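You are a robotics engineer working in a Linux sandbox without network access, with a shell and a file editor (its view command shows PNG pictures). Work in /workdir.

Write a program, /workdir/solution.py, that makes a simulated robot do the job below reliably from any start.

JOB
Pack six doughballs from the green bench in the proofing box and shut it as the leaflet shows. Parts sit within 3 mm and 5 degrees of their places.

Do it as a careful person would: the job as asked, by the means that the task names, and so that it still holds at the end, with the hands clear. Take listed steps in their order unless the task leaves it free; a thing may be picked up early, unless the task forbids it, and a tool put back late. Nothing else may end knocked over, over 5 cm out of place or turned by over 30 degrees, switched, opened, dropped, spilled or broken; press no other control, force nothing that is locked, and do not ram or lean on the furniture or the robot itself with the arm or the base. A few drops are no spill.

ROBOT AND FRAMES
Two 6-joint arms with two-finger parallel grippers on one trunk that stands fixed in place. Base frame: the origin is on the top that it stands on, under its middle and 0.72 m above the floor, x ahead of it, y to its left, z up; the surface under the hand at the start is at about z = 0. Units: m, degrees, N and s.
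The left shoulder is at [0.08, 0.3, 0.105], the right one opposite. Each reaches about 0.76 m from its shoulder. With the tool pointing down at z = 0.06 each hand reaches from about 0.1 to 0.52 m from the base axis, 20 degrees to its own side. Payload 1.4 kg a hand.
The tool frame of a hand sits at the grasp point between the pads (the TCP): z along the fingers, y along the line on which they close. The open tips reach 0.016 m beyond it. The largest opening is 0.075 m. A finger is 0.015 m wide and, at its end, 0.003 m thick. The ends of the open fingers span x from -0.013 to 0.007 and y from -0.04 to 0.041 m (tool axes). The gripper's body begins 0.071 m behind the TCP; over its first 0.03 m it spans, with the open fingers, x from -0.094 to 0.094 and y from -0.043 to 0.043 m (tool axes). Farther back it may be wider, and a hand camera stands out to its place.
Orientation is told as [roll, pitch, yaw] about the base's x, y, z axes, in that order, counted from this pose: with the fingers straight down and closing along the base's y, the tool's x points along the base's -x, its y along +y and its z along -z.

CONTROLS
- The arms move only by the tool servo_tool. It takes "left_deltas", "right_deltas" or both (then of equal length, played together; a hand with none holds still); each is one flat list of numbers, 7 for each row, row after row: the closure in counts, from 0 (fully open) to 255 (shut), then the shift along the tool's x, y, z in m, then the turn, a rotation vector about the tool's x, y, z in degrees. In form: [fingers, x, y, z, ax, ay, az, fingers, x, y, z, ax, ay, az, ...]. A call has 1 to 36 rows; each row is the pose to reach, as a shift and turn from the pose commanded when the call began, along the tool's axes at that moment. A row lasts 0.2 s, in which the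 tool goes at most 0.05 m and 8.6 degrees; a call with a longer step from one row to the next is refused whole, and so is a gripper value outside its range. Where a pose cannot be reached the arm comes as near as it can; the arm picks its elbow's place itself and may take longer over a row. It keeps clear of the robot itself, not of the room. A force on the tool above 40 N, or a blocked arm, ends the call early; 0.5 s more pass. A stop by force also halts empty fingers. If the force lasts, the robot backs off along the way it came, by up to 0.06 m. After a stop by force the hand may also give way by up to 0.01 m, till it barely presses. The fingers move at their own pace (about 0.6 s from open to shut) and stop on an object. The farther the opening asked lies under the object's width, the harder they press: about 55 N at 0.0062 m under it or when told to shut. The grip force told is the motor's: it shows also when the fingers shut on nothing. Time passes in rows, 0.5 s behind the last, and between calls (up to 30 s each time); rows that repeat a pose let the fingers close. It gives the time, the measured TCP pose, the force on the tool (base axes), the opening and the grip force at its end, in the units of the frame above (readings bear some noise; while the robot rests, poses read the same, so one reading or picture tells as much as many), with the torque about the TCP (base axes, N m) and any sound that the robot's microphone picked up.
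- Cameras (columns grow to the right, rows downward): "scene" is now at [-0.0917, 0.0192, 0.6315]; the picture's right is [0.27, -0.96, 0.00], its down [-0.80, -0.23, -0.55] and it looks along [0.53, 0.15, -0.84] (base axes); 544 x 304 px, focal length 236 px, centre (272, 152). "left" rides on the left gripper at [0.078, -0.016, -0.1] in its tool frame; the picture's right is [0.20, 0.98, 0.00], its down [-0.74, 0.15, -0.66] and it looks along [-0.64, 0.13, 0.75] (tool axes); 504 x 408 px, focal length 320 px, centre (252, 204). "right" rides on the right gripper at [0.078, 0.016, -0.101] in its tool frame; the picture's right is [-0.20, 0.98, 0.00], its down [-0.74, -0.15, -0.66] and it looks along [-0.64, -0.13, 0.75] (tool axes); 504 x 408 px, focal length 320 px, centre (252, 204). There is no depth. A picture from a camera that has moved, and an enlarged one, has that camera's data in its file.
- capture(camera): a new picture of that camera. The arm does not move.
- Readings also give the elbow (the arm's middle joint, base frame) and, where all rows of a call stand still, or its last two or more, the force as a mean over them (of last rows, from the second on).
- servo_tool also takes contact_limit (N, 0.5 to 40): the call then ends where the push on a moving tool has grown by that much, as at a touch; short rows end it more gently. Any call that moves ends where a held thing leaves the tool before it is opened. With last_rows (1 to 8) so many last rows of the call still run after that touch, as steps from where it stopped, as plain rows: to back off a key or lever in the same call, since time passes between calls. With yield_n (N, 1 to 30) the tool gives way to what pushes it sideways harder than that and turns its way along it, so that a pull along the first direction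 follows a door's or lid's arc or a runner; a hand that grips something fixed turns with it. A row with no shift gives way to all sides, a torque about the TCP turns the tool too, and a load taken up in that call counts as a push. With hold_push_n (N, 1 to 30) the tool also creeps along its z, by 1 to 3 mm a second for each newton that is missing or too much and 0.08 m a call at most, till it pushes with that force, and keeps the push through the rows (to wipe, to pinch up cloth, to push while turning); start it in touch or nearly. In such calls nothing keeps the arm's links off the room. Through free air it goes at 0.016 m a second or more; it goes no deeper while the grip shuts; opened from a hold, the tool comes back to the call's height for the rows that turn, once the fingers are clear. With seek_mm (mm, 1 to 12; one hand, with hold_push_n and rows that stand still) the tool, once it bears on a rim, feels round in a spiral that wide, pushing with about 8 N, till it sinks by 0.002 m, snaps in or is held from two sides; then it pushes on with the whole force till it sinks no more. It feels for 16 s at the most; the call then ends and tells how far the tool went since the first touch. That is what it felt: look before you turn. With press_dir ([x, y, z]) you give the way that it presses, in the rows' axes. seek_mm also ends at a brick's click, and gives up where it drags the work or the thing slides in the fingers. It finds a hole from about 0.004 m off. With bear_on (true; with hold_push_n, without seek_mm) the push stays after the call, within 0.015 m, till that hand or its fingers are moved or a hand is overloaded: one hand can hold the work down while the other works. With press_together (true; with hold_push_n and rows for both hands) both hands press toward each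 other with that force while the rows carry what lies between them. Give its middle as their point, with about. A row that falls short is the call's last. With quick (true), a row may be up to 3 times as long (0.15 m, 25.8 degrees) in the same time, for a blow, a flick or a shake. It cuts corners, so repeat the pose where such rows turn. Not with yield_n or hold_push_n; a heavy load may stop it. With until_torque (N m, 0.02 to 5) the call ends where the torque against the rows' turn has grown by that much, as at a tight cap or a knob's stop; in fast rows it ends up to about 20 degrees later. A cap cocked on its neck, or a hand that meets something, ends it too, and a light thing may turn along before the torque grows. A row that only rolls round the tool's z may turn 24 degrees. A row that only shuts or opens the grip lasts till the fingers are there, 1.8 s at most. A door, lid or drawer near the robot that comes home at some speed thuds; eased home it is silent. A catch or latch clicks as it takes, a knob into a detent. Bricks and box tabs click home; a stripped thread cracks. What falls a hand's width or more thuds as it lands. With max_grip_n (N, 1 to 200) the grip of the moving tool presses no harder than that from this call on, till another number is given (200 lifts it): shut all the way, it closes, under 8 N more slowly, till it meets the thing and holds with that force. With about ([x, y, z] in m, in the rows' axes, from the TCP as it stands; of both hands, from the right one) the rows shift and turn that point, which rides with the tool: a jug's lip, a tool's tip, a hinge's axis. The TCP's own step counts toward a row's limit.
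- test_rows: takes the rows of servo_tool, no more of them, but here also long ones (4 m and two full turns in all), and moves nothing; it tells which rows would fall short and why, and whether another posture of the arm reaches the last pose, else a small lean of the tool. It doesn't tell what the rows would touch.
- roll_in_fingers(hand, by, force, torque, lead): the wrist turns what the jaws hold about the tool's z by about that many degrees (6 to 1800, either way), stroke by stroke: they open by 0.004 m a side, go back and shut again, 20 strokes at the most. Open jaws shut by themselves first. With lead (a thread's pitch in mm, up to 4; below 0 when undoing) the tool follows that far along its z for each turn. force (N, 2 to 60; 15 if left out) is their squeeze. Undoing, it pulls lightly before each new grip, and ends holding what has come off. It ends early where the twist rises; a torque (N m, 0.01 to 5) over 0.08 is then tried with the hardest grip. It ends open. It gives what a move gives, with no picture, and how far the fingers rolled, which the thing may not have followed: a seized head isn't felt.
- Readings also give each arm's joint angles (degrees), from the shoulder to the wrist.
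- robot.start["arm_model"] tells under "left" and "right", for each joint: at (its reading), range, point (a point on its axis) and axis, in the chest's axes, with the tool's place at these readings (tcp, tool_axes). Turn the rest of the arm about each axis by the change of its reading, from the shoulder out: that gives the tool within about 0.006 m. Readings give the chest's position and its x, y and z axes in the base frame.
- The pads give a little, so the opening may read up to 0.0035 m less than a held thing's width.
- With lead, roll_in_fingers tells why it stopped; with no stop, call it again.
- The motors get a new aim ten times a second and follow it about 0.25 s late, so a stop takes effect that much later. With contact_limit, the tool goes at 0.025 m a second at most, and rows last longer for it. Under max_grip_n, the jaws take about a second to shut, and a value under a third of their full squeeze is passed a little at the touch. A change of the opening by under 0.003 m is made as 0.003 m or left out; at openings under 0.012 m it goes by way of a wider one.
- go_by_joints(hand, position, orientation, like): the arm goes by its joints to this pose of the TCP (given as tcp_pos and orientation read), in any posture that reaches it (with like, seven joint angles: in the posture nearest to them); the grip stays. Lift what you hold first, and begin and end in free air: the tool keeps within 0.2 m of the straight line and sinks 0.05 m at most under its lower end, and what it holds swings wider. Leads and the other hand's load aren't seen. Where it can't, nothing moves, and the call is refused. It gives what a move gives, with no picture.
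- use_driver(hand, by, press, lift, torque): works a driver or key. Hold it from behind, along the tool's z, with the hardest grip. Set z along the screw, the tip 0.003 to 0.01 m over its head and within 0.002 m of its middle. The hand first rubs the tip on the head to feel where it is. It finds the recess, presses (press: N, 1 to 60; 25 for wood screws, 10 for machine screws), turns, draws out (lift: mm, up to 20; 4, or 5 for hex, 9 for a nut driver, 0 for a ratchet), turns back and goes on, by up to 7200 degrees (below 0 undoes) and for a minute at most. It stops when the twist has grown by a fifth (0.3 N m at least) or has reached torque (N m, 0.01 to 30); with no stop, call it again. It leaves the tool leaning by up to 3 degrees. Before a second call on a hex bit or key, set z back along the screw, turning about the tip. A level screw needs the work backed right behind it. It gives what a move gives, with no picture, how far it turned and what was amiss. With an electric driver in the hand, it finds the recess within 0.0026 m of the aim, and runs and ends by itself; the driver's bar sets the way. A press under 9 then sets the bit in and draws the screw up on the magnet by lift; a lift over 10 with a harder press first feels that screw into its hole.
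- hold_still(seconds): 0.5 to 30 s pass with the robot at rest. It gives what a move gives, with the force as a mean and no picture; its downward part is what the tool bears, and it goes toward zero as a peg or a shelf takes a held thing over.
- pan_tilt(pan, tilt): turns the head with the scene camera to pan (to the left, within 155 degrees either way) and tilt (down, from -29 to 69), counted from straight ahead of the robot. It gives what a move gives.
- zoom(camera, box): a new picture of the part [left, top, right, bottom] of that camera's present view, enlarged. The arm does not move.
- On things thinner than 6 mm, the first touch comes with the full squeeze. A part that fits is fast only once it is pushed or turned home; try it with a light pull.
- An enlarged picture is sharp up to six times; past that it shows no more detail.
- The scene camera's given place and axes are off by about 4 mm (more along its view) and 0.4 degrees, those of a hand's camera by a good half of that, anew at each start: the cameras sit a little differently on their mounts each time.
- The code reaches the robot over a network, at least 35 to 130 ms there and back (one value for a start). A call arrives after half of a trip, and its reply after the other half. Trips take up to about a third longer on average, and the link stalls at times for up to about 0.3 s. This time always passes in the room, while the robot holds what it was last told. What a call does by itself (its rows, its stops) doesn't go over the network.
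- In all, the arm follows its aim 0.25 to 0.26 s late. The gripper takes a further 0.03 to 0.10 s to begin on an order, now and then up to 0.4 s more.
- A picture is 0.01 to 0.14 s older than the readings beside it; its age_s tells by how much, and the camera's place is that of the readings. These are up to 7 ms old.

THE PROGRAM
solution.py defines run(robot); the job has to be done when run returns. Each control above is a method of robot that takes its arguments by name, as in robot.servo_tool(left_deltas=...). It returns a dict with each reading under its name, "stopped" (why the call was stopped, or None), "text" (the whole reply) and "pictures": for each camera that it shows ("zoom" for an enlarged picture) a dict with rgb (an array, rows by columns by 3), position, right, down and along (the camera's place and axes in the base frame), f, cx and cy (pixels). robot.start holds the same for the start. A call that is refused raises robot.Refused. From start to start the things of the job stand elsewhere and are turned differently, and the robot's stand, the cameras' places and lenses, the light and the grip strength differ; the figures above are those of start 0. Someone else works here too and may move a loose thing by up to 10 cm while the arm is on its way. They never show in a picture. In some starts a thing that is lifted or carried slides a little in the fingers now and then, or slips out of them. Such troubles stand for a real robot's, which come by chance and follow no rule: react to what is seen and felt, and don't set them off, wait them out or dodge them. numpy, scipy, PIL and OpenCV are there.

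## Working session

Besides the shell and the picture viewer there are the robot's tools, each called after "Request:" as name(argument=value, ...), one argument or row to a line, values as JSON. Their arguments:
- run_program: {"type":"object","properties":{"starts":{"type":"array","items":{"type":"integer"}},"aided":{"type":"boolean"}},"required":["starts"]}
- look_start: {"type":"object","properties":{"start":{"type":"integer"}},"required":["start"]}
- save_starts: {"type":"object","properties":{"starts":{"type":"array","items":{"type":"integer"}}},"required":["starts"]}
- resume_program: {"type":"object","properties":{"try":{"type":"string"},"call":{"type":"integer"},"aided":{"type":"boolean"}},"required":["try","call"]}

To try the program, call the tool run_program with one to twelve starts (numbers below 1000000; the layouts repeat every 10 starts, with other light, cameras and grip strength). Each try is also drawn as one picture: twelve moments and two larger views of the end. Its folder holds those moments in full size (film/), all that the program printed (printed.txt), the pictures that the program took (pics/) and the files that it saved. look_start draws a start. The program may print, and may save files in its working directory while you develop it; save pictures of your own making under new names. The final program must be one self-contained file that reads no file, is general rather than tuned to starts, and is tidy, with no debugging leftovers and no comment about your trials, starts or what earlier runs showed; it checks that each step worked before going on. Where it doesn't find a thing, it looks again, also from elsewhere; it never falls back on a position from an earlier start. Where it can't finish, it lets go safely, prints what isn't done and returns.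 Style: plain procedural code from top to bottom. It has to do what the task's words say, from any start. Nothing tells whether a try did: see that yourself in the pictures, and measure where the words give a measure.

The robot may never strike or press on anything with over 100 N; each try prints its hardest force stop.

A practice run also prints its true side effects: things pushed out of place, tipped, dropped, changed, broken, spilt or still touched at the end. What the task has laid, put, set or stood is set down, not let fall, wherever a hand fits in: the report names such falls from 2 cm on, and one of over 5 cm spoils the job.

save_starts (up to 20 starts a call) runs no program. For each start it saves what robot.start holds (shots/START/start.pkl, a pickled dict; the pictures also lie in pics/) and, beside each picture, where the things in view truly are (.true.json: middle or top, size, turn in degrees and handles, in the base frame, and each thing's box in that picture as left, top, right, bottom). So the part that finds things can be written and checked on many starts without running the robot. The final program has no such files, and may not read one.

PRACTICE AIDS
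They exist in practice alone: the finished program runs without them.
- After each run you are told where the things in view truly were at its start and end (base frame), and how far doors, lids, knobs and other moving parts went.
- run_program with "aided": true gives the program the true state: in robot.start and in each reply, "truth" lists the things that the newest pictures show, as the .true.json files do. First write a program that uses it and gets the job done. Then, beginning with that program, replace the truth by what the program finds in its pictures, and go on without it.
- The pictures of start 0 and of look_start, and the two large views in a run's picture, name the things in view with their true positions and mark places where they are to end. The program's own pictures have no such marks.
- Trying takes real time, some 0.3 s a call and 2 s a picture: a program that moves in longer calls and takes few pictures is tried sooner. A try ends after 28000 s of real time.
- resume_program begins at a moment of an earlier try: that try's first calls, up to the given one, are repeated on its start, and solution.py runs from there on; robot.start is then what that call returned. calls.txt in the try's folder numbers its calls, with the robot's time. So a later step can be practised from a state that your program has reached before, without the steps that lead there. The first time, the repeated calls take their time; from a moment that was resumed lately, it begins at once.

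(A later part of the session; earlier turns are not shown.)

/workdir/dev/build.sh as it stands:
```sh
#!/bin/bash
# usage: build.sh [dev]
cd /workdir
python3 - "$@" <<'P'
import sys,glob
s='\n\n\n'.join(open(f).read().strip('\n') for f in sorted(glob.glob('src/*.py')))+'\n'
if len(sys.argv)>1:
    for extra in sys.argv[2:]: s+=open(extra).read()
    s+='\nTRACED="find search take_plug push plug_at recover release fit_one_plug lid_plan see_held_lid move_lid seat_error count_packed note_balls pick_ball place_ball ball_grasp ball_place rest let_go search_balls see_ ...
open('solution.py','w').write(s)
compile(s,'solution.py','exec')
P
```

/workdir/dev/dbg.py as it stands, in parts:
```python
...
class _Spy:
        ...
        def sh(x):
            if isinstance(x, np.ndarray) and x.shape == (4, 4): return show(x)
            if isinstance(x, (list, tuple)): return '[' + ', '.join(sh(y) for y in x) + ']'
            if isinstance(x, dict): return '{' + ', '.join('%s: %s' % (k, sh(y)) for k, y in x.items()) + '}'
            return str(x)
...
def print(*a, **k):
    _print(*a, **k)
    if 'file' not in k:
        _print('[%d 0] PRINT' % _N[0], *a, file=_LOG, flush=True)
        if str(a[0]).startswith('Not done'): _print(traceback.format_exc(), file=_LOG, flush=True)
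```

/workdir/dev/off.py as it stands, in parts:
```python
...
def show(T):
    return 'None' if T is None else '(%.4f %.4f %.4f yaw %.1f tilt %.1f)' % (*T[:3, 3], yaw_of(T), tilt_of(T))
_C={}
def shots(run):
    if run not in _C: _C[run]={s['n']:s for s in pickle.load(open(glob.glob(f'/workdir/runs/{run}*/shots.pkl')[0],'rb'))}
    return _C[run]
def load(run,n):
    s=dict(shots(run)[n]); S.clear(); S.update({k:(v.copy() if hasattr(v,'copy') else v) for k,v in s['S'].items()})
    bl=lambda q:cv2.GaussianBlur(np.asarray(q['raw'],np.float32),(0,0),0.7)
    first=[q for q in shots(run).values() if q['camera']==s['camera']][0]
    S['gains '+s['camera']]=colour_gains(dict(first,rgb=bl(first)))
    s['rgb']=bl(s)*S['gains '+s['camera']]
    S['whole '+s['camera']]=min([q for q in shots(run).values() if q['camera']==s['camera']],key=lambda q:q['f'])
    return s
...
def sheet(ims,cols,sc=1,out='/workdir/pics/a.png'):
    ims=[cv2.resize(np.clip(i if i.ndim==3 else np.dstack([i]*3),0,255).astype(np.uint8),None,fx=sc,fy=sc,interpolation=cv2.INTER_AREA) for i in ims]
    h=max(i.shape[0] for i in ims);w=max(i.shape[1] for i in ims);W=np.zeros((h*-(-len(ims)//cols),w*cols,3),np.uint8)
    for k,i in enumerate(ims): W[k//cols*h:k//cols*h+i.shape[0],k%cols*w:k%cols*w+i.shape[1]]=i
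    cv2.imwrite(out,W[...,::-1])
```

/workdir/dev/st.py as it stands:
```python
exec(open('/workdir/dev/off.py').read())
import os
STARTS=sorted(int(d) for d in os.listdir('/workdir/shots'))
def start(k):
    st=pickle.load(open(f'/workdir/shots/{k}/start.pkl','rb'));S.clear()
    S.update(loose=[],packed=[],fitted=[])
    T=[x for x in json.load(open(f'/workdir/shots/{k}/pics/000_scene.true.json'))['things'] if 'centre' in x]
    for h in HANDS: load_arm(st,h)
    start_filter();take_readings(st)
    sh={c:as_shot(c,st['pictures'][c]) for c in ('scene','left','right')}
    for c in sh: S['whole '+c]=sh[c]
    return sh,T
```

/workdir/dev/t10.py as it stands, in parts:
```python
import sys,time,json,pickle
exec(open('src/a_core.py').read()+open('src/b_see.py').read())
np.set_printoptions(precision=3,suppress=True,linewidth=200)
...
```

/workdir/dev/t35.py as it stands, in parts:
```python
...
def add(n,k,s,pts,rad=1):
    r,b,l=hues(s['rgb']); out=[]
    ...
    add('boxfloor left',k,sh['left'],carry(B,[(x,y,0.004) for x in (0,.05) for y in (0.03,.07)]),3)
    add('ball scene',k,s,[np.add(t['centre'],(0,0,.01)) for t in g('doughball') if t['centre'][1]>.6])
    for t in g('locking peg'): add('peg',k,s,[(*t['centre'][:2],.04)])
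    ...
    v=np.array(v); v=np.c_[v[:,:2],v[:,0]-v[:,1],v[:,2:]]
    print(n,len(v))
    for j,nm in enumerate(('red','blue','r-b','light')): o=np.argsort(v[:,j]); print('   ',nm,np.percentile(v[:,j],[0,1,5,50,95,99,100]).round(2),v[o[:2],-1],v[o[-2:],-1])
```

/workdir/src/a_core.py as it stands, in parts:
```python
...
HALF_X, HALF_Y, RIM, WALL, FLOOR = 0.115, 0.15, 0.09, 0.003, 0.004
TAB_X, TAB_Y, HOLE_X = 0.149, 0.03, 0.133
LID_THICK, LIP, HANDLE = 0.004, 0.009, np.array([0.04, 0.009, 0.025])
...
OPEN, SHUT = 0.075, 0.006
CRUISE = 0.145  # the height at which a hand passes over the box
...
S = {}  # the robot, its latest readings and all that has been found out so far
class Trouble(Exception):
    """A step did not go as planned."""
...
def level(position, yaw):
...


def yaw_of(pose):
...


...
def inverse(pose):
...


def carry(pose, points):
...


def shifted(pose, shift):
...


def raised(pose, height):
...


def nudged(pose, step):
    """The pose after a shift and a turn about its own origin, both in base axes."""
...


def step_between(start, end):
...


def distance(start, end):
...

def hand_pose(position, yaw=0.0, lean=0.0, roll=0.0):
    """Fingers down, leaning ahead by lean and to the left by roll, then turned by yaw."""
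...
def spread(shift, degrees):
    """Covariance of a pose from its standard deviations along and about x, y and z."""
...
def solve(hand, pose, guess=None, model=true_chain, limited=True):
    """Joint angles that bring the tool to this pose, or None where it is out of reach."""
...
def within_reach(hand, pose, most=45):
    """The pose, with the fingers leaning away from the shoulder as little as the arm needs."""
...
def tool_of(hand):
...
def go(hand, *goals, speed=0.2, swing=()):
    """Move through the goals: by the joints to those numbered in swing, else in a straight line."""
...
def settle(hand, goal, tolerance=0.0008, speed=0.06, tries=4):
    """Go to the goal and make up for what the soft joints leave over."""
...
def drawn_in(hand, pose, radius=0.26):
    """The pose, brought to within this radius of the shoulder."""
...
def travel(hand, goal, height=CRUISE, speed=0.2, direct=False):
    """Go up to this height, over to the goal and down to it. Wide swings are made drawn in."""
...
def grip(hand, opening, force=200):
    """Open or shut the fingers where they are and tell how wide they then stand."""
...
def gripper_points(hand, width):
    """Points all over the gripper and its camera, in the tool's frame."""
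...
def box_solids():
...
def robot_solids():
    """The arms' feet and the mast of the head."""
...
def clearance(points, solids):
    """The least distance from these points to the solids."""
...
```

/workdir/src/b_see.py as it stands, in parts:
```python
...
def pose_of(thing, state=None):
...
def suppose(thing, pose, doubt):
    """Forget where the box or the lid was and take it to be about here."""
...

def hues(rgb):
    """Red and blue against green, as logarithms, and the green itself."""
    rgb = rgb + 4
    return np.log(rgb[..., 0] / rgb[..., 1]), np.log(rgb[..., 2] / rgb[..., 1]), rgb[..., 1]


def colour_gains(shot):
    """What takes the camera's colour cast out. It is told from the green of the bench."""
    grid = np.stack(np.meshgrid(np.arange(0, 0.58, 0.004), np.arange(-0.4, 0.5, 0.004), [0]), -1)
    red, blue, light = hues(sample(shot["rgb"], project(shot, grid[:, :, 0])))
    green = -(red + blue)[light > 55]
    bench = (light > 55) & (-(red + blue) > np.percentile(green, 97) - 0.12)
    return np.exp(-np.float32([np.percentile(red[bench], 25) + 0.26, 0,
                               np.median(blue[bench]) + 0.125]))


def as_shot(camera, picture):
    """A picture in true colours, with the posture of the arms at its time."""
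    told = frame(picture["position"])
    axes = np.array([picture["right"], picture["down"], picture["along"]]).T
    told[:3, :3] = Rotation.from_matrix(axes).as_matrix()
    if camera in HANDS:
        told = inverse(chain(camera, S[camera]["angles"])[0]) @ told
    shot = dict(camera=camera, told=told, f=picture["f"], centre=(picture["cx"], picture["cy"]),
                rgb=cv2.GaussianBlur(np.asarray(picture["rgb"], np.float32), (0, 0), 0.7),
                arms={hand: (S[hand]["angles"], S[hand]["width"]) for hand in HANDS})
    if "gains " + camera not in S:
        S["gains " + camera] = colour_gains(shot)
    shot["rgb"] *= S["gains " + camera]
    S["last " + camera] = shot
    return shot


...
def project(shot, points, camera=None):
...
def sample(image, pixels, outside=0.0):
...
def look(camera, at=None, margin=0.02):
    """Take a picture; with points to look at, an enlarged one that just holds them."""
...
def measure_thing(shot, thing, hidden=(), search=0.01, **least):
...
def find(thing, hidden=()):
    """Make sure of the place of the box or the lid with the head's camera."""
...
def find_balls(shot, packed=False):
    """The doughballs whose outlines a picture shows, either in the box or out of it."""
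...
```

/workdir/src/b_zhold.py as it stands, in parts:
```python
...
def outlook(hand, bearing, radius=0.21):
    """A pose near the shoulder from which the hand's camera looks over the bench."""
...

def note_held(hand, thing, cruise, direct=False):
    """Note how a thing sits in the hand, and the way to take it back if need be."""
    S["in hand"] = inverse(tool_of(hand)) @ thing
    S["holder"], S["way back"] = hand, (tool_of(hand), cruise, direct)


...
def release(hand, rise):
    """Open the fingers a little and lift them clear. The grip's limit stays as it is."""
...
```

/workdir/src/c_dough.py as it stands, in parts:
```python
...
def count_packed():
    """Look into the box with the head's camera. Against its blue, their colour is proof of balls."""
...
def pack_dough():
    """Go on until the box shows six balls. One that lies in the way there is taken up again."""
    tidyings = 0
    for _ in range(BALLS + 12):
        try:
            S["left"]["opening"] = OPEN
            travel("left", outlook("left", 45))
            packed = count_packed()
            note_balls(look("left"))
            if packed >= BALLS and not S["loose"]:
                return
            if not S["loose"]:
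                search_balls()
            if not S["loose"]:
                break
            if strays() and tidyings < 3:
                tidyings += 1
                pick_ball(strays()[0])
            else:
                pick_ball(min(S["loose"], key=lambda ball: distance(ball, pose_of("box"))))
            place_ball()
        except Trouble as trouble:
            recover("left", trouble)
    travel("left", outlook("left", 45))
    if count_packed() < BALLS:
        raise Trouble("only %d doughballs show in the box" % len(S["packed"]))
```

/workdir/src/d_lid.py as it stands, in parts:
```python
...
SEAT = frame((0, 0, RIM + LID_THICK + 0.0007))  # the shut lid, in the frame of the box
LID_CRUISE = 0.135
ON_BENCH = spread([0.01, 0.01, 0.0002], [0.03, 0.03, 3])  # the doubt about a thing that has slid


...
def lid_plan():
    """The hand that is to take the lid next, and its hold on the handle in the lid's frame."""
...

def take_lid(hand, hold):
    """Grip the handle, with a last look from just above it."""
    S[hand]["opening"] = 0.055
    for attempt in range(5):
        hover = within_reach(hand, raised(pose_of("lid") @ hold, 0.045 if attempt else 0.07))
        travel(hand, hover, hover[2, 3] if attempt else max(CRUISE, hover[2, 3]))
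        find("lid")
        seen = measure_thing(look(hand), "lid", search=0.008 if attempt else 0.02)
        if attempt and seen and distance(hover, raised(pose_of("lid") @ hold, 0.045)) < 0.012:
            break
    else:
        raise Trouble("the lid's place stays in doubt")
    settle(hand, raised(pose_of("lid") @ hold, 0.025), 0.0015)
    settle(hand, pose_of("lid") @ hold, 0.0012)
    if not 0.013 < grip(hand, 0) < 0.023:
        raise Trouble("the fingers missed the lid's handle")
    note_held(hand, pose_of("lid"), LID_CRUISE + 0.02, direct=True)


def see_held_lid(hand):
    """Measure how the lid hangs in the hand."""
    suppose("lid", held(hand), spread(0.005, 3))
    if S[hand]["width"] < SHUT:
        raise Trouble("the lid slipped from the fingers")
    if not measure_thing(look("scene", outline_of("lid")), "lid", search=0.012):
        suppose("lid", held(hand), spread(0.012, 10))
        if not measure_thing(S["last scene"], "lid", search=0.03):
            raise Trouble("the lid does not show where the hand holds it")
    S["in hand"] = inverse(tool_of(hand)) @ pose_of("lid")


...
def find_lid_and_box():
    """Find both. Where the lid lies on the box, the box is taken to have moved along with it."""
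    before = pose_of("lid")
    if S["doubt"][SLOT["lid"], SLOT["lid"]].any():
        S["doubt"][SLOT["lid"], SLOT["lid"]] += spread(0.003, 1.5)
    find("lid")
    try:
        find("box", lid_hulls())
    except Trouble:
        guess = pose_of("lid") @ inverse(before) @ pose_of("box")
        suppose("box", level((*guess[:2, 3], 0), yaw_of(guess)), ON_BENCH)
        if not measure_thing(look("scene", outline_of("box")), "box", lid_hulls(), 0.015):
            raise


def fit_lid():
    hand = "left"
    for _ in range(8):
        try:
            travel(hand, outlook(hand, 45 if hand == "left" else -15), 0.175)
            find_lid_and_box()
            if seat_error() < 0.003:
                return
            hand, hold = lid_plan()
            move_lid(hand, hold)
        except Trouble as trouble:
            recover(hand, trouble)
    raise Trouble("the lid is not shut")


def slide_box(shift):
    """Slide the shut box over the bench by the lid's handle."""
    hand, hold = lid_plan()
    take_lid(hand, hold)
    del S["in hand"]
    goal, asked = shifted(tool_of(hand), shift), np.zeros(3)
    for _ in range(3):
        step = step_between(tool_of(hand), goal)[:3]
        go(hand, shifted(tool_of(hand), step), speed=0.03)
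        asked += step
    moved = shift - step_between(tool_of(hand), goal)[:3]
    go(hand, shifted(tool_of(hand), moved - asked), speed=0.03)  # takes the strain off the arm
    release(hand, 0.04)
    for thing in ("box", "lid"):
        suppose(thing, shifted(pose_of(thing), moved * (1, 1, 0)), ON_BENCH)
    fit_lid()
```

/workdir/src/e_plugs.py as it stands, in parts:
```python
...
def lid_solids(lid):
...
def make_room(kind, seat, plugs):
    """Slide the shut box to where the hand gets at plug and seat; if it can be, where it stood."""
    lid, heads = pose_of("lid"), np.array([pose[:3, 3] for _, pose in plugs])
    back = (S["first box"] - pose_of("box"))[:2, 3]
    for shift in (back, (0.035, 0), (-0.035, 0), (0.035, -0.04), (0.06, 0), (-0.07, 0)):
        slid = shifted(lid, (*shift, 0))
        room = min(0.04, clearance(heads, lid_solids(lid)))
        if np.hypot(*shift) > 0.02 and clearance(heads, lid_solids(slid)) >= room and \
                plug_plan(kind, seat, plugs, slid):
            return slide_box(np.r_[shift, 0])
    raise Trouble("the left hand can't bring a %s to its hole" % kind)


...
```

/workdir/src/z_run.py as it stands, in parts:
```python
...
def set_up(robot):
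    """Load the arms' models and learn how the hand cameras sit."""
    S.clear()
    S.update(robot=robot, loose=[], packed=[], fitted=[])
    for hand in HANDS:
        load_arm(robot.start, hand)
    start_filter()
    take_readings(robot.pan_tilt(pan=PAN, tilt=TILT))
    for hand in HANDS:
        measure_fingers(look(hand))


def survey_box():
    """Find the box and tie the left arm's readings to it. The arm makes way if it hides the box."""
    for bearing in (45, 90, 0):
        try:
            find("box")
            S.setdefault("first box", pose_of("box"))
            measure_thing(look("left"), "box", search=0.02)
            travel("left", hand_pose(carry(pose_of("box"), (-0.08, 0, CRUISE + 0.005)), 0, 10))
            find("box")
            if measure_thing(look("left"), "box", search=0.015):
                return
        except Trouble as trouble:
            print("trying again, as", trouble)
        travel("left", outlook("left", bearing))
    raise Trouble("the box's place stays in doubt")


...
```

View /workdir/pics/a.png

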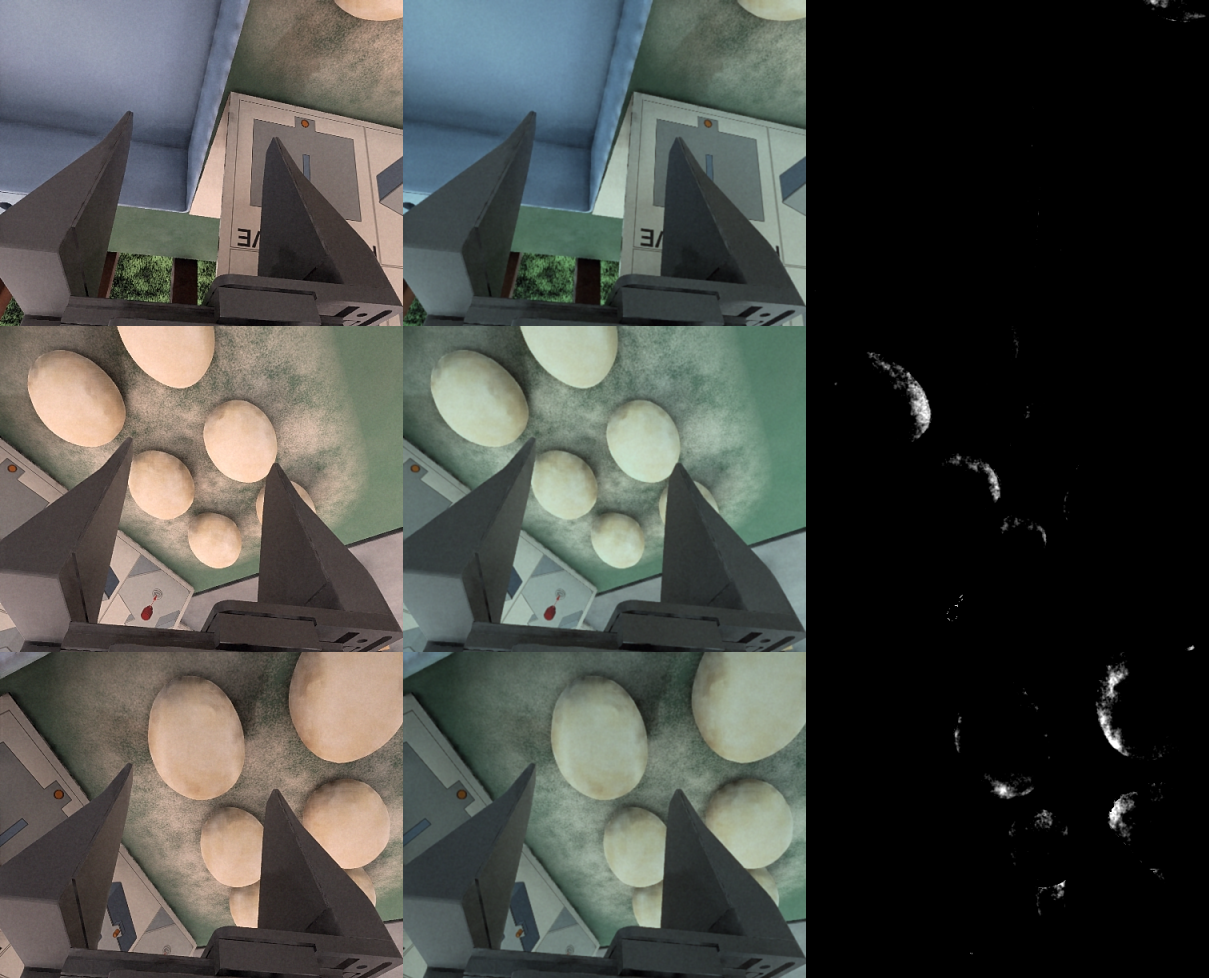

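```bash
cd /workdir; python3 - <<'E'
p='src/b_see.py'; s=open(p).read()
a=s.index('def colour_gains('); b=s.index('def as_shot(')
s=s[:a]+'''def colour_gains(shot):
    """What takes the camera's colour cast out. It is told from the bench, smooth and green."""
    soft = cv2.blur(shot["rgb"], (5, 5))
    rough = cv2.blur(np.abs(shot["rgb"] - soft)[..., 1], (9, 9)) / (soft[..., 1] + 4)
    pixels = project(shot, np.mgrid[0:0.66:0.004, -0.4:0.5:0.004, 0:1].T[0])
    red, blue, light = hues(sample(soft, pixels))
    green = -(red + blue) * (light > 55) * (sample(rough, pixels) < 0.02)
    bench = green > np.percentile(green[light > 55], 98) - 0.08
    return np.exp(-np.float32([np.median(red[bench]) + 0.255, 0, np.median(blue[bench]) + 0.125]))


'''+s[b:]
open(p,'w').write(s)
s=open('dev/t35.py').read()
s=s.replace("    add('ball scene'","    add('finger left',k,sh['left'],carry(tool_of('left'),[(0.008,s*.055,-.05) for s in (-1,1)]),4)\n    add('finger right',k,sh['right'],carry(tool_of('right'),[(0.008,s*.055,-.05) for s in (-1,1)]),4)\n    add('ball scene'")
s=s.replace("    print(n,len(v))","    if n not in sys.argv[1:]: continue\n    print(n,len(v))").replace("('red','blue','r-b','light')","('red','blue')")
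open('dev/t35.py','w').write(s)
E
python3 dev/t35.py 'lid scene' 'lid right' 'boxfloor scene' 'boxfloor left' 'finger left' 'finger right' 'ball scene'
```

```text
lid scene 180
    red [-0.04 -0.04 -0.03 -0.02  0.    0.01  0.01] [1078. 1093.] [1041. 1020.]
    blue [-0.06 -0.04 -0.02  0.01  0.04  0.04  0.05] [1041. 1112.] [1146. 1048.]
lid right 180
    red [-0.03 -0.03 -0.03 -0.01  0.    0.01  0.02] [1009. 1149.] [1100. 1013.]
    blue [-0.04 -0.04 -0.03  0.01  0.03  0.04  0.04] [1073. 1050.] [1034. 1048.]
boxfloor scene 180
    red [-0.17 -0.17 -0.16 -0.15 -0.14 -0.13 -0.13] [   1. 1091.] [   2. 1000.]
    blue [-0.04  0.15  0.16  0.17  0.18  0.18  0.18] [1041. 1096.] [1021. 1153.]
boxfloor left 180
    red [-0.18 -0.18 -0.18 -0.17 -0.16 -0.15 -0.15] [1001. 1062.] [1127. 1122.]
    blue [0.12 0.13 0.14 0.18 0.19 0.19 0.2 ] [1073. 1112.] [1083. 1151.]
finger left 180
    red [-0.08 -0.08 -0.07 -0.03 -0.    0.01  0.01] [1129.   19.] [1097. 1053.]
    blue [-0.02 -0.01  0.    0.03  0.07  0.08  0.09] [1132. 1072.] [1070.   13.]
finger right 180
    red [-0.12 -0.09 -0.03 -0.01  0.07  0.08  0.09] [  19. 1031.] [1057. 1111.]
    blue [-0.12 -0.1  -0.09  0.03  0.04  0.05  0.06] [1057. 1157.] [1000. 1148.]
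ball scene 180
    red [0.01 0.02 0.03 0.05 0.07 0.08 0.09] [1041. 1019.] [1014. 1052.]
    blue [-0.14 -0.14 -0.13 -0.11 -0.08 -0.07 -0.06] [1093. 1154.] [1019. 1041.]
```

```bash
cd /workdir; cat > dev/t39.py <<'E'
exec(open('/workdir/dev/off.py').read())
import os
TR=np.array([(x,y) for x in (.209,.307) for y in (.398,.511,.624)])
for d in sorted(glob.glob('/workdir/runs/0[1-4]*/shots.pkl')):
    run=d.split('/')[-2]
    if int(run[:3])<16 or 17<int(run[:3])<28: continue
    try: sh=shots(run)
    except Exception as e: print(run,'unreadable'); continue
    ns=[n for n,s in sh.items() if s['camera']=='left' and s['f']<400 and abs(abs(s['arms']['left'][0][0])-45)<4][:1]
    for n in ns:
        s=load(run,n); B=find_balls(s); e=[np.linalg.norm(TR-b[:2,3],axis=1).min() for b in B]
        r,b,l=hues(s['rgb']); px=project(s,np.c_[TR,[.04]*6][[0,1,3,4]]).astype(int); px=np.clip(px,0,(503,407))
        print(run,n,len(B),'bad',sum(x>.02 for x in e),np.median(r[px[:,1],px[:,0]]).round(2),np.median(b[px[:,1],px[:,0]]).round(2),end=' | ')
    _C.clear()
E
python3 dev/t39.py
```

```text
016_start11 29 4 bad 0 0.05 -0.09 | 016_start12 11 5 bad 0 0.02 -0.07 | 016_start13 11 5 bad 0 0.05 -0.1 | 016_start14 11 5 bad 0 0.03 -0.11 | 017_start15 12 5 bad 0 0.04 -0.06 | 017_start16 12 5 bad 0 0.05 -0.08 | 017_start17 12 5 bad 0 0.05 -0.09 | 017_start18 12 5 bad 0 0.04 -0.1 | 017_start19 12 5 bad 0 0.05 -0.09 | 017_start20 12 5 bad 0 0.03 -0.09 | 028_start11 12 5 bad 0 0.05 -0.09 | 028_start15 14 5 bad 0 0.04 -0.06 | 028_start17 12 5 bad 0 0.05 -0.09 | 028_start19 12 5 bad 0 0.05 -0.09 | 029_start22 12 5 bad 0 0.03 -0.08 | 029_start24 12 5 bad 0 0.01 -0.09 | 029_start26 12 5 bad 0 0.03 -0.07 | 029_start27 12 5 bad 0 0.03 -0.09 | 029_start29 12 5 bad 0 0.05 -0.07 | 029_start30 12 5 bad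 0 0.04 -0.09 | 029_start31 12 5 bad 0 0.03 -0.08 | 040_start1006 27 5 bad 0 0.02 -0.1 | 040_start1062 27 5 bad 0 0.02 -0.08 | 040_start1077 12 0 bad 0 -0.22 0.11 | 040_start1119 12 0 bad 0 -0.19 0.18 | 
```

```bash
cd /workdir; cat > dev/t40.py <<'E'
exec(open('/workdir/dev/off.py').read())
run='040_start1077'
ns=[(n,s['camera'],int(s['f'])) for n,s in shots(run).items()]; print(ns[:14])
s=load(run,ns[3][0]); p=project(s,carry(pose_of('box'),[(-HOLE_X,0,RIM)]))[0].astype(int)
a=cv2.resize(s['raw'][max(0,p[1]-50):p[1]+50,p[0]-70:p[0]+70],None,fx=4,fy=4,interpolation=cv2.INTER_CUBIC)
sheet([a,shots(run)[9]['raw']],2)
E
python3 dev/t40.py
```

```text
[(2, 'left', 320), (3, 'right', 320), (4, 'scene', 245), (5, 'scene', 670), (6, 'left', 320), (8, 'scene', 671), (9, 'left', 320), (11, 'scene', 671), (12, 'left', 320), (25, 'scene', 671), (26, 'scene', 245), (27, 'scene', 745), (29, 'scene', 745), (30, 'left', 320)]
```

View /workdir/pics/a.png

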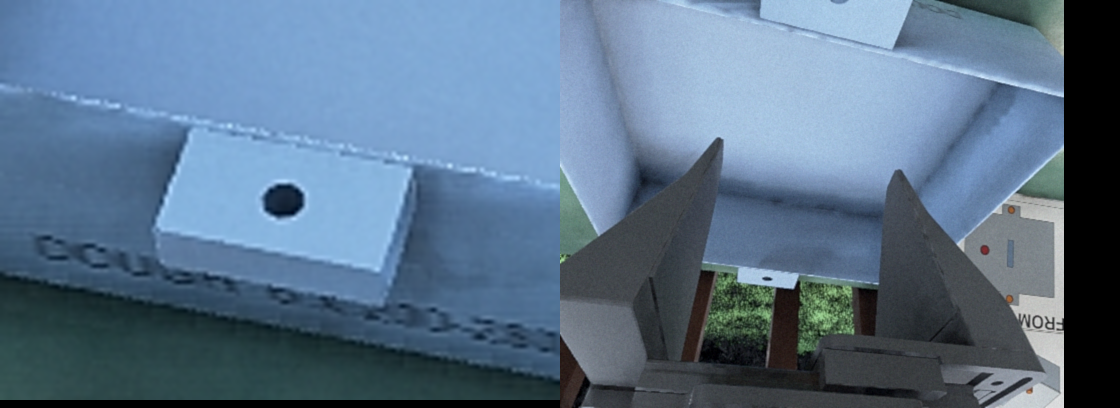

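```bash
cd /workdir; python3 - <<'E'
def sub(p,a,b):
    s=open(p).read(); assert s.count(a)==1,(p,a,s.count(a)); open(p,'w').write(s.replace(a,b))
s=open('src/d_lid.py').read()
s=s[:s.index('def slide_box')].rstrip('\n')+'\n'
a=s.index('def take_lid('); b=s.index('def see_held_lid(')
s=s[:a]+s[b:]
s=s.replace('''    take_lid(hand, hold)
''','''    take_hold(hand, "lid", hold, 2 * HANDLE[1])
    note_held(hand, pose_of("lid"), LID_CRUISE + 0.02, direct=True)
''')
s=s.replace('''ON_BENCH = spread([0.01, 0.01, 0.0002], [0.03, 0.03, 3])  # the doubt about a thing that has slid
''','')
s=s.replace('''        guess = pose_of("lid") @ inverse(before) @ pose_of("box")
        suppose("box", level((*guess[:2, 3], 0), yaw_of(guess)), ON_BENCH)
''','''        suppose_slid("box", pose_of("lid") @ inverse(before))
''')
s=s.replace('''                return
            hand, hold = lid_plan()
''','''                return
            if pose_of("lid")[2, 3] < 0.02:
                restore_box()
            hand, hold = lid_plan()
''')
open('src/d_lid.py','w').write(s)
sub('src/b_see.py','''def hues(rgb):''','''def suppose_slid(thing, move):
    """Take the box or the lid to have made about this move, staying level and at its height."""
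    before, after = pose_of(thing), move @ pose_of(thing)
    suppose(thing, level((*after[:2, 3], before[2, 3]), yaw_of(after)),
            spread([0.01, 0.01, 0.0002], [0.03, 0.03, 3]))


def hues(rgb):''')
sub('src/b_zhold.py','''def note_held(''','''def take_hold(hand, thing, hold, width):
    """Grip the lid or the box where it is this wide, with a last look from just above."""
    S[hand]["opening"] = min(OPEN, width + 0.037)
    for attempt in range(5):
        hover = within_reach(hand, raised(pose_of(thing) @ hold, 0.045 if attempt else 0.07))
        if hover is None:
            raise Trouble("the %s is out of the %s hand's reach" % (thing, hand))
        travel(hand, hover, hover[2, 3] if attempt else max(CRUISE, hover[2, 3]))
        find(thing)
        seen = measure_thing(look(hand), thing, search=0.008 if attempt else 0.02)
        if attempt and seen and distance(hover, raised(pose_of(thing) @ hold, 0.045)) < 0.012:
            break
    else:
        raise Trouble("the %s's place stays in doubt" % thing)
    settle(hand, raised(pose_of(thing) @ hold, 0.025), 0.0015)
    settle(hand, pose_of(thing) @ hold, 0.0012)
    if abs(grip(hand, 0) - width) > 0.005:
        raise Trouble("the fingers missed the %s" % thing)


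def note_held(''')
open('src/b_zhold.py','a').write('''


# ---------------------------------------------------------------- sliding the box

def slide_box(goal, top):
    """Slide the box to this pose by its near tab. Top is what shows from above: box or lid."""
    tab = pose_of("box") @ hand_pose((-0.141, 0, RIM + 0.004), 0, 15)
    take_hold("left", top, inverse(pose_of(top)) @ tab, 2 * TAB_Y)
    start, asked, flat = tool_of("left"), np.zeros(6), np.array([1, 1, 0, 0, 0, 1])
    for _ in range(3):
        step = flat * step_between(tool_of("left"), goal @ inverse(pose_of("box")) @ start)
        go("left", nudged(tool_of("left"), step), speed=0.03)
        asked += step
    strain = asked - flat * step_between(start, tool_of("left"))
    go("left", nudged(tool_of("left"), -strain), speed=0.03)
    for thing in {"box", top}:
        suppose_slid(thing, tool_of("left") @ inverse(start))
    release("left", 0.04)
    travel("left", outlook("left", 45))


def restore_box():
    """Slide the open box back if someone has moved it, perhaps out of reach or in the way."""
    if distance(pose_of("box"), S["box's place"]) > 0.03 and S["slides"] < 3:
        S["slides"] += 1
        slide_box(S["box's place"], "box")
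        find("box")
''')
sub('src/c_dough.py','''            packed = count_packed()
''','''            packed = count_packed()
            restore_box()
''')
sub('src/z_run.py','''S.setdefault("first box", pose_of("box"))''','''S.setdefault("box's place", drawn_in("left", pose_of("box"), 0.38))''')
sub('src/z_run.py','''fitted=[])''','''fitted=[], slides=0)''')
sub('src/e_plugs.py','''    back = (S["first box"] - pose_of("box"))[:2, 3]
''','''    back = step_between(pose_of("box"), S["box's place"])[:2]
''')
sub('src/e_plugs.py','''            return slide_box(np.r_[shift, 0])
''','''            slide_box(shifted(pose_of("box"), (*shift, 0)), "lid")
            return fit_lid()
''')
sub('dev/build.sh','take_lid ','take_hold restore_box ')
E
cat > dev/t41.py <<'E'
exec(open('/workdir/dev/st.py').read())
sh,T=start(0)
for x,y in ((.30,.13),(.33,.2),(.33,.1),(.4,.16),(.52,.16),(.45,.07),(.42,.25)):
    box=level((x,y,0),3); suppose('box',box,spread(1,1))
    tab=box@hand_pose((-0.141, 0, RIM + 0.004), 0, 15)
    print(x,y,[solve('left',raised(tab,r)) is not None for r in (0,.07)],clearance(carry(tab,gripper_points('left',OPEN)),box_solids()+lid_solids(box@SEAT)+robot_solids()), clearance(carry(tab,gripper_points('left',.06)),lid_solids(box@SEAT)[:1]))
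E
python3 dev/t41.py
cat > dev/x5.py <<'E'

# dev: first slide the empty box somewhere else, as someone else might
_survey_box = survey_box
def survey_box():
    _survey_box()
    box = pose_of('box')
    if distance(box, S["box's place"]) < 0.02:
        slide_box(nudged(box, np.array((-0.06, 0.008, 0, 0, 0, 0.1) if box[0, 3] < 0.399 else (0.515 - box[0, 3], -0.005, 0, 0, 0, -0.1))), 'box')
        find('box')
    print('box now', show(pose_of('box')))
E
dev/build.sh dev dev/x5.py
```

```text
0.3 0.13 [True, True] 0.007499999999999979 0.00811452100776943
0.33 0.2 [True, True] 0.007499999999999979 0.008114521007769458
0.33 0.1 [True, True] 0.007499999999999979 0.00811452100776943
0.4 0.16 [True, True] 0.007499999999999979 0.008114521007769403
0.52 0.16 [True, True] 0.007499999999999951 0.008114521007769347
0.45 0.07 [True, True] 0.007499999999999986 0.008114521007769458
0.42 0.25 [True, True] 0.007499999999999979 0.008114521007769458
```

```bash
cd /workdir; cat >> dev/x5.py <<'E'
_fit_pegs = fit_pegs
def fit_pegs():
    box = pose_of('box')
    slide_box(nudged(box, np.array((-0.06, 0.008, 0, 0, 0, 0.05) if box[0, 3] < 0.399 else (0.52 - box[0, 3], -0.005, 0, 0, 0, -0.1))), 'lid')
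    fit_lid()
    print('box now', show(pose_of('box')))
    _fit_pegs()
E
dev/build.sh dev dev/x5.py
```

```text
(no output)
```

Request:
run_program(
  starts=[1062,1006,1077,1119],
)

```text
start 1062: the program ran to its end; ended at 407 s after 411 calls; force stops 0; side effects: none; picture: runs/041_start1062/film.png
truly, at the start (base frame, m): doughball middle [0.209, 0.512, 0.028]; proofing box top [0.387, 0.156, 0.004], turned -90.0 degrees; doughball middle [0.307, 0.624, 0.028]; doughball middle [0.307, 0.398, 0.028]; doughball middle [0.209, 0.624, 0.028]; proofing box middle [0.387, 0.156, 0.045], turned -90.0 degrees; proofing box lid middle [0.377, -0.205, 0.019], turned -77.0 degrees; vent bung middle [0.167, 0.099, 0.029], turned -174.0 degrees; locking peg middle [0.153, 0.228, 0.027], turned -174.0 degrees; locking peg middle [0.16, 0.163, 0.027], turned -174.0 degrees; proofing leaflet middle [0.522, 0.538, 0.133], turned -91.0 degrees; red towel middle [0.299, -0.548, 0.022], its own corners [[0.256, -0.653, 0.026], [0.387, -0.613, 0.003], [0.309, -0.586, 0.06], [0.2, -0.44, 0.003]], 19% lying open; peg block middle [0.16, 0.163, 0.013], turned -174.0 degrees
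truly, at the end (base frame, m): proofing box middle [0.325, 0.154, 0.045], turned -89.0 degrees; proofing box lid middle [0.325, 0.154, 0.101], turned -89.0 degrees; vent bung middle [0.168, 0.1, 0.029], turned -174.0 degrees; locking peg middle [0.192, 0.153, 0.095], turned 137.0 degrees; locking peg middle [0.458, 0.156, 0.095], turned 171.0 degrees; red towel middle [0.299, -0.548, 0.022], its own corners [[0.256, -0.653, 0.026], [0.387, -0.613, 0.003], [0.309, -0.586, 0.06], [0.2, -0.44, 0.003]], 19% lying open; proofing leaflet middle [0.522, 0.538, 0.133], turned -91.0 degrees; peg block middle [0.161, 0.164, 0.013], turned -174.0 degrees; fire grate middle [0.243, 0.852, 0.018], turned 0.0 degrees
box now (0.3246 0.1599 -0.0000 yaw 5.5 tilt 0.0)
trying again, as a doughball is not where it was
box now (0.3253 0.1519 -0.0000 yaw 0.9 tilt 0.0)
trying again, as a place is out of the left hand's reach
trying again, as a place is out of the left hand's reach
trying again, as a place is out of the left hand's reach
trying again, as a place is out of the left hand's reach
trying again, as a place is out of the left hand's reach
trying again, as a place is out of the left hand's reach
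trying again, as a place is out of the left hand's reach
Not done: fitting the bung (a bung is not home).

start 1006: the program ran to its end; ended at 402 s after 363 calls; force stops 0; side effects: none; picture: runs/041_start1006/film.png
truly, at the start (base frame, m): proofing box top [0.395, 0.167, 0.004], turned -91.0 degrees; doughball middle [0.307, 0.624, 0.028]; doughball middle [0.209, 0.399, 0.028]; doughball middle [0.209, 0.624, 0.028]; doughball middle [0.307, 0.398, 0.028]; doughball middle [0.209, 0.512, 0.028]; proofing box middle [0.395, 0.167, 0.045], turned -91.0 degrees; proofing box lid middle [0.342, -0.166, 0.019], turned -88.0 degrees; vent bung middle [0.14, 0.088, 0.029], turned 161.0 degrees; locking peg middle [0.182, 0.21, 0.027], turned 161.0 degrees; locking peg middle [0.161, 0.149, 0.027], turned 161.0 degrees; red towel middle [0.299, -0.548, 0.022], its own corners [[0.256, -0.653, 0.026], [0.387, -0.613, 0.003], [0.309, -0.586, 0.06], [0.2, -0.44, 0.003]], 19% lying open; peg block middle [0.161, 0.149, 0.013], turned 161.0 degrees; proofing leaflet middle [0.574, 0.543, 0.133], turned -90.0 degrees; filler stopper middle [0.475, -0.535, -0.158], turned 180.0 degrees; basil pot middle [0.575, -0.54, -0.122], turned -90.0 degrees
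truly, at the end (base frame, m): proofing box middle [0.395, 0.167, 0.045], turned -91.0 degrees; proofing box lid middle [0.395, 0.167, 0.101], turned -91.0 degrees; vent bung middle [0.393, 0.082, 0.102], turned -162.0 degrees; locking peg middle [0.262, 0.17, 0.095], turned 133.0 degrees; locking peg middle [0.528, 0.164, 0.095], turned 139.0 degrees; red towel middle [0.299, -0.548, 0.022], its own corners [[0.256, -0.653, 0.026], [0.387, -0.613, 0.003], [0.309, -0.586, 0.06], [0.2, -0.44, 0.003]], 19% lying open; peg block middle [0.161, 0.149, 0.013], turned 161.0 degrees; proofing leaflet middle [0.574, 0.543, 0.133], turned -90.0 degrees; fire grate middle [0.243, 0.852, 0.018], turned 0.0 degrees
box now (0.3357 0.1733 -0.0000 yaw 4.0 tilt 0.0)
box now (0.3341 0.1706 0.0000 yaw -0.3 tilt 0.0)
Done: six doughballs are in the box; lid, pegs and bung are home.

start 1077: the program ran to its end; ended at 567 s after 503 calls; force stops 0; side effects: none; picture: runs/041_start1077/film.png
truly, at the start (base frame, m): doughball middle [0.307, 0.51, 0.027]; proofing box top [0.428, 0.163, 0.004], turned -91.0 degrees; doughball middle [0.209, 0.512, 0.028]; doughball middle [0.307, 0.624, 0.028]; doughball middle [0.307, 0.398, 0.028]; doughball middle [0.209, 0.624, 0.028]; proofing box middle [0.428, 0.163, 0.045], turned -91.0 degrees; proofing box lid middle [0.348, -0.217, 0.019], turned -95.0 degrees; vent bung middle [0.163, 0.093, 0.029], turned 150.0 degrees; locking peg middle [0.229, 0.206, 0.027], turned 150.0 degrees; locking peg middle [0.196, 0.149, 0.027], turned 150.0 degrees; peg block middle [0.196, 0.149, 0.013], turned 150.0 degrees; proofing leaflet middle [0.564, 0.54, 0.133], turned -90.0 degrees; red towel middle [0.299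, -0.548, 0.022], its own corners [[0.256, -0.653, 0.026], [0.387, -0.613, 0.003], [0.309, -0.586, 0.06], [0.2, -0.44, 0.003]], 19% lying open; basil pot middle [0.575, -0.54, -0.122], turned -90.0 degrees
truly, at the end (base frame, m): doughball middle [0.569, 0.07, 0.032]; doughball middle [0.463, 0.084, 0.032]; doughball middle [0.472, 0.166, 0.032]; doughball middle [0.482, 0.244, 0.032]; proofing box middle [0.526, 0.157, 0.045], turned -97.0 degrees; proofing box lid middle [0.522, 0.168, 0.106], turned -97.0 degrees; vent bung middle [0.163, 0.093, 0.029], turned 150.0 degrees; locking peg middle [0.229, 0.206, 0.027], turned 150.0 degrees; locking peg middle [0.196, 0.149, 0.027], turned 150.0 degrees; red towel middle [0.299, -0.548, 0.022], its own corners [[0.256, -0.653, 0.026], [0.387, -0.613, 0.003], [0.309, -0.586, 0.06], [0.2, -0.44, 0.003]], 19% lying open; peg block middle [0.196, 0.149, 0.013], turned 150.0 degrees; proofing leaflet middle [0.564, 0.54, 0.133], turned -90.0 degrees
box now (0.5138 0.1583 -0.0001 yaw -6.9 tilt 0.0)
trying again, as the left hand does not get to where it should
trying again, as the left hand does not get to where it should
trying again, as the left hand does not get to where it should
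trying again, as the left hand does not get to where it should
Not done: fitting the pegs, fitting the bung (the lid is not shut).

start 1119: the program ran to its end; ended at 425 s after 369 calls; force stops 0; side effects: none; picture: runs/041_start1119/film.png
truly, at the start (base frame, m): proofing box top [0.415, 0.159, 0.004], turned -87.0 degrees; doughball middle [0.307, 0.624, 0.028]; doughball middle [0.209, 0.399, 0.028]; doughball middle [0.307, 0.398, 0.028]; doughball middle [0.209, 0.624, 0.028]; doughball middle [0.209, 0.512, 0.028]; proofing box middle [0.415, 0.159, 0.045], turned -87.0 degrees; proofing box lid middle [0.425, -0.214, 0.019], turned -78.0 degrees; vent bung middle [0.182, 0.123, 0.029], turned 171.0 degrees; locking peg middle [0.202, 0.252, 0.027], turned 171.0 degrees; locking peg middle [0.192, 0.187, 0.027], turned 171.0 degrees; peg block middle [0.192, 0.187, 0.013], turned 171.0 degrees; red towel middle [0.299, -0.548, 0.022], its own corners [[0.256, -0.653, 0.026], [0.387, -0.613, 0.003], [0.309, -0.586, 0.06], [0.2, -0.44, 0.003]], 19% lying open; proofing leaflet middle [0.564, 0.54, 0.133], turned -90.0 degrees; filler stopper middle [0.475, -0.535, -0.158], turned 180.0 degrees; basil pot middle [0.575, -0.54, -0.122], turned -90.0 degrees
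truly, at the end (base frame, m): proofing box top [0.412, 0.156, 0.004], turned -94.0 degrees; proofing box middle [0.412, 0.156, 0.045], turned -94.0 degrees; proofing box lid middle [0.412, 0.156, 0.101], turned -94.0 degrees; vent bung middle [0.405, 0.071, 0.102], turned -166.0 degrees; locking peg middle [0.28, 0.167, 0.095], turned 118.0 degrees; locking peg middle [0.545, 0.146, 0.095], turned 164.0 degrees; red towel middle [0.299, -0.548, 0.022], its own corners [[0.256, -0.653, 0.026], [0.387, -0.613, 0.003], [0.309, -0.586, 0.06], [0.2, -0.44, 0.003]], 19% lying open; peg block middle [0.192, 0.187, 0.013], turned 171.0 degrees; proofing leaflet middle [0.564, 0.54, 0.133], turned -90.0 degrees; fire grate middle [0.243, 0.852, 0.018], turned 0.0 degrees
box now (0.5130 0.1536 -0.0000 yaw -3.8 tilt 0.0)
box now (0.5301 0.1497 -0.0001 yaw -4.3 tilt 0.0)
Done: six doughballs are in the box; lid, pegs and bung are home.
```

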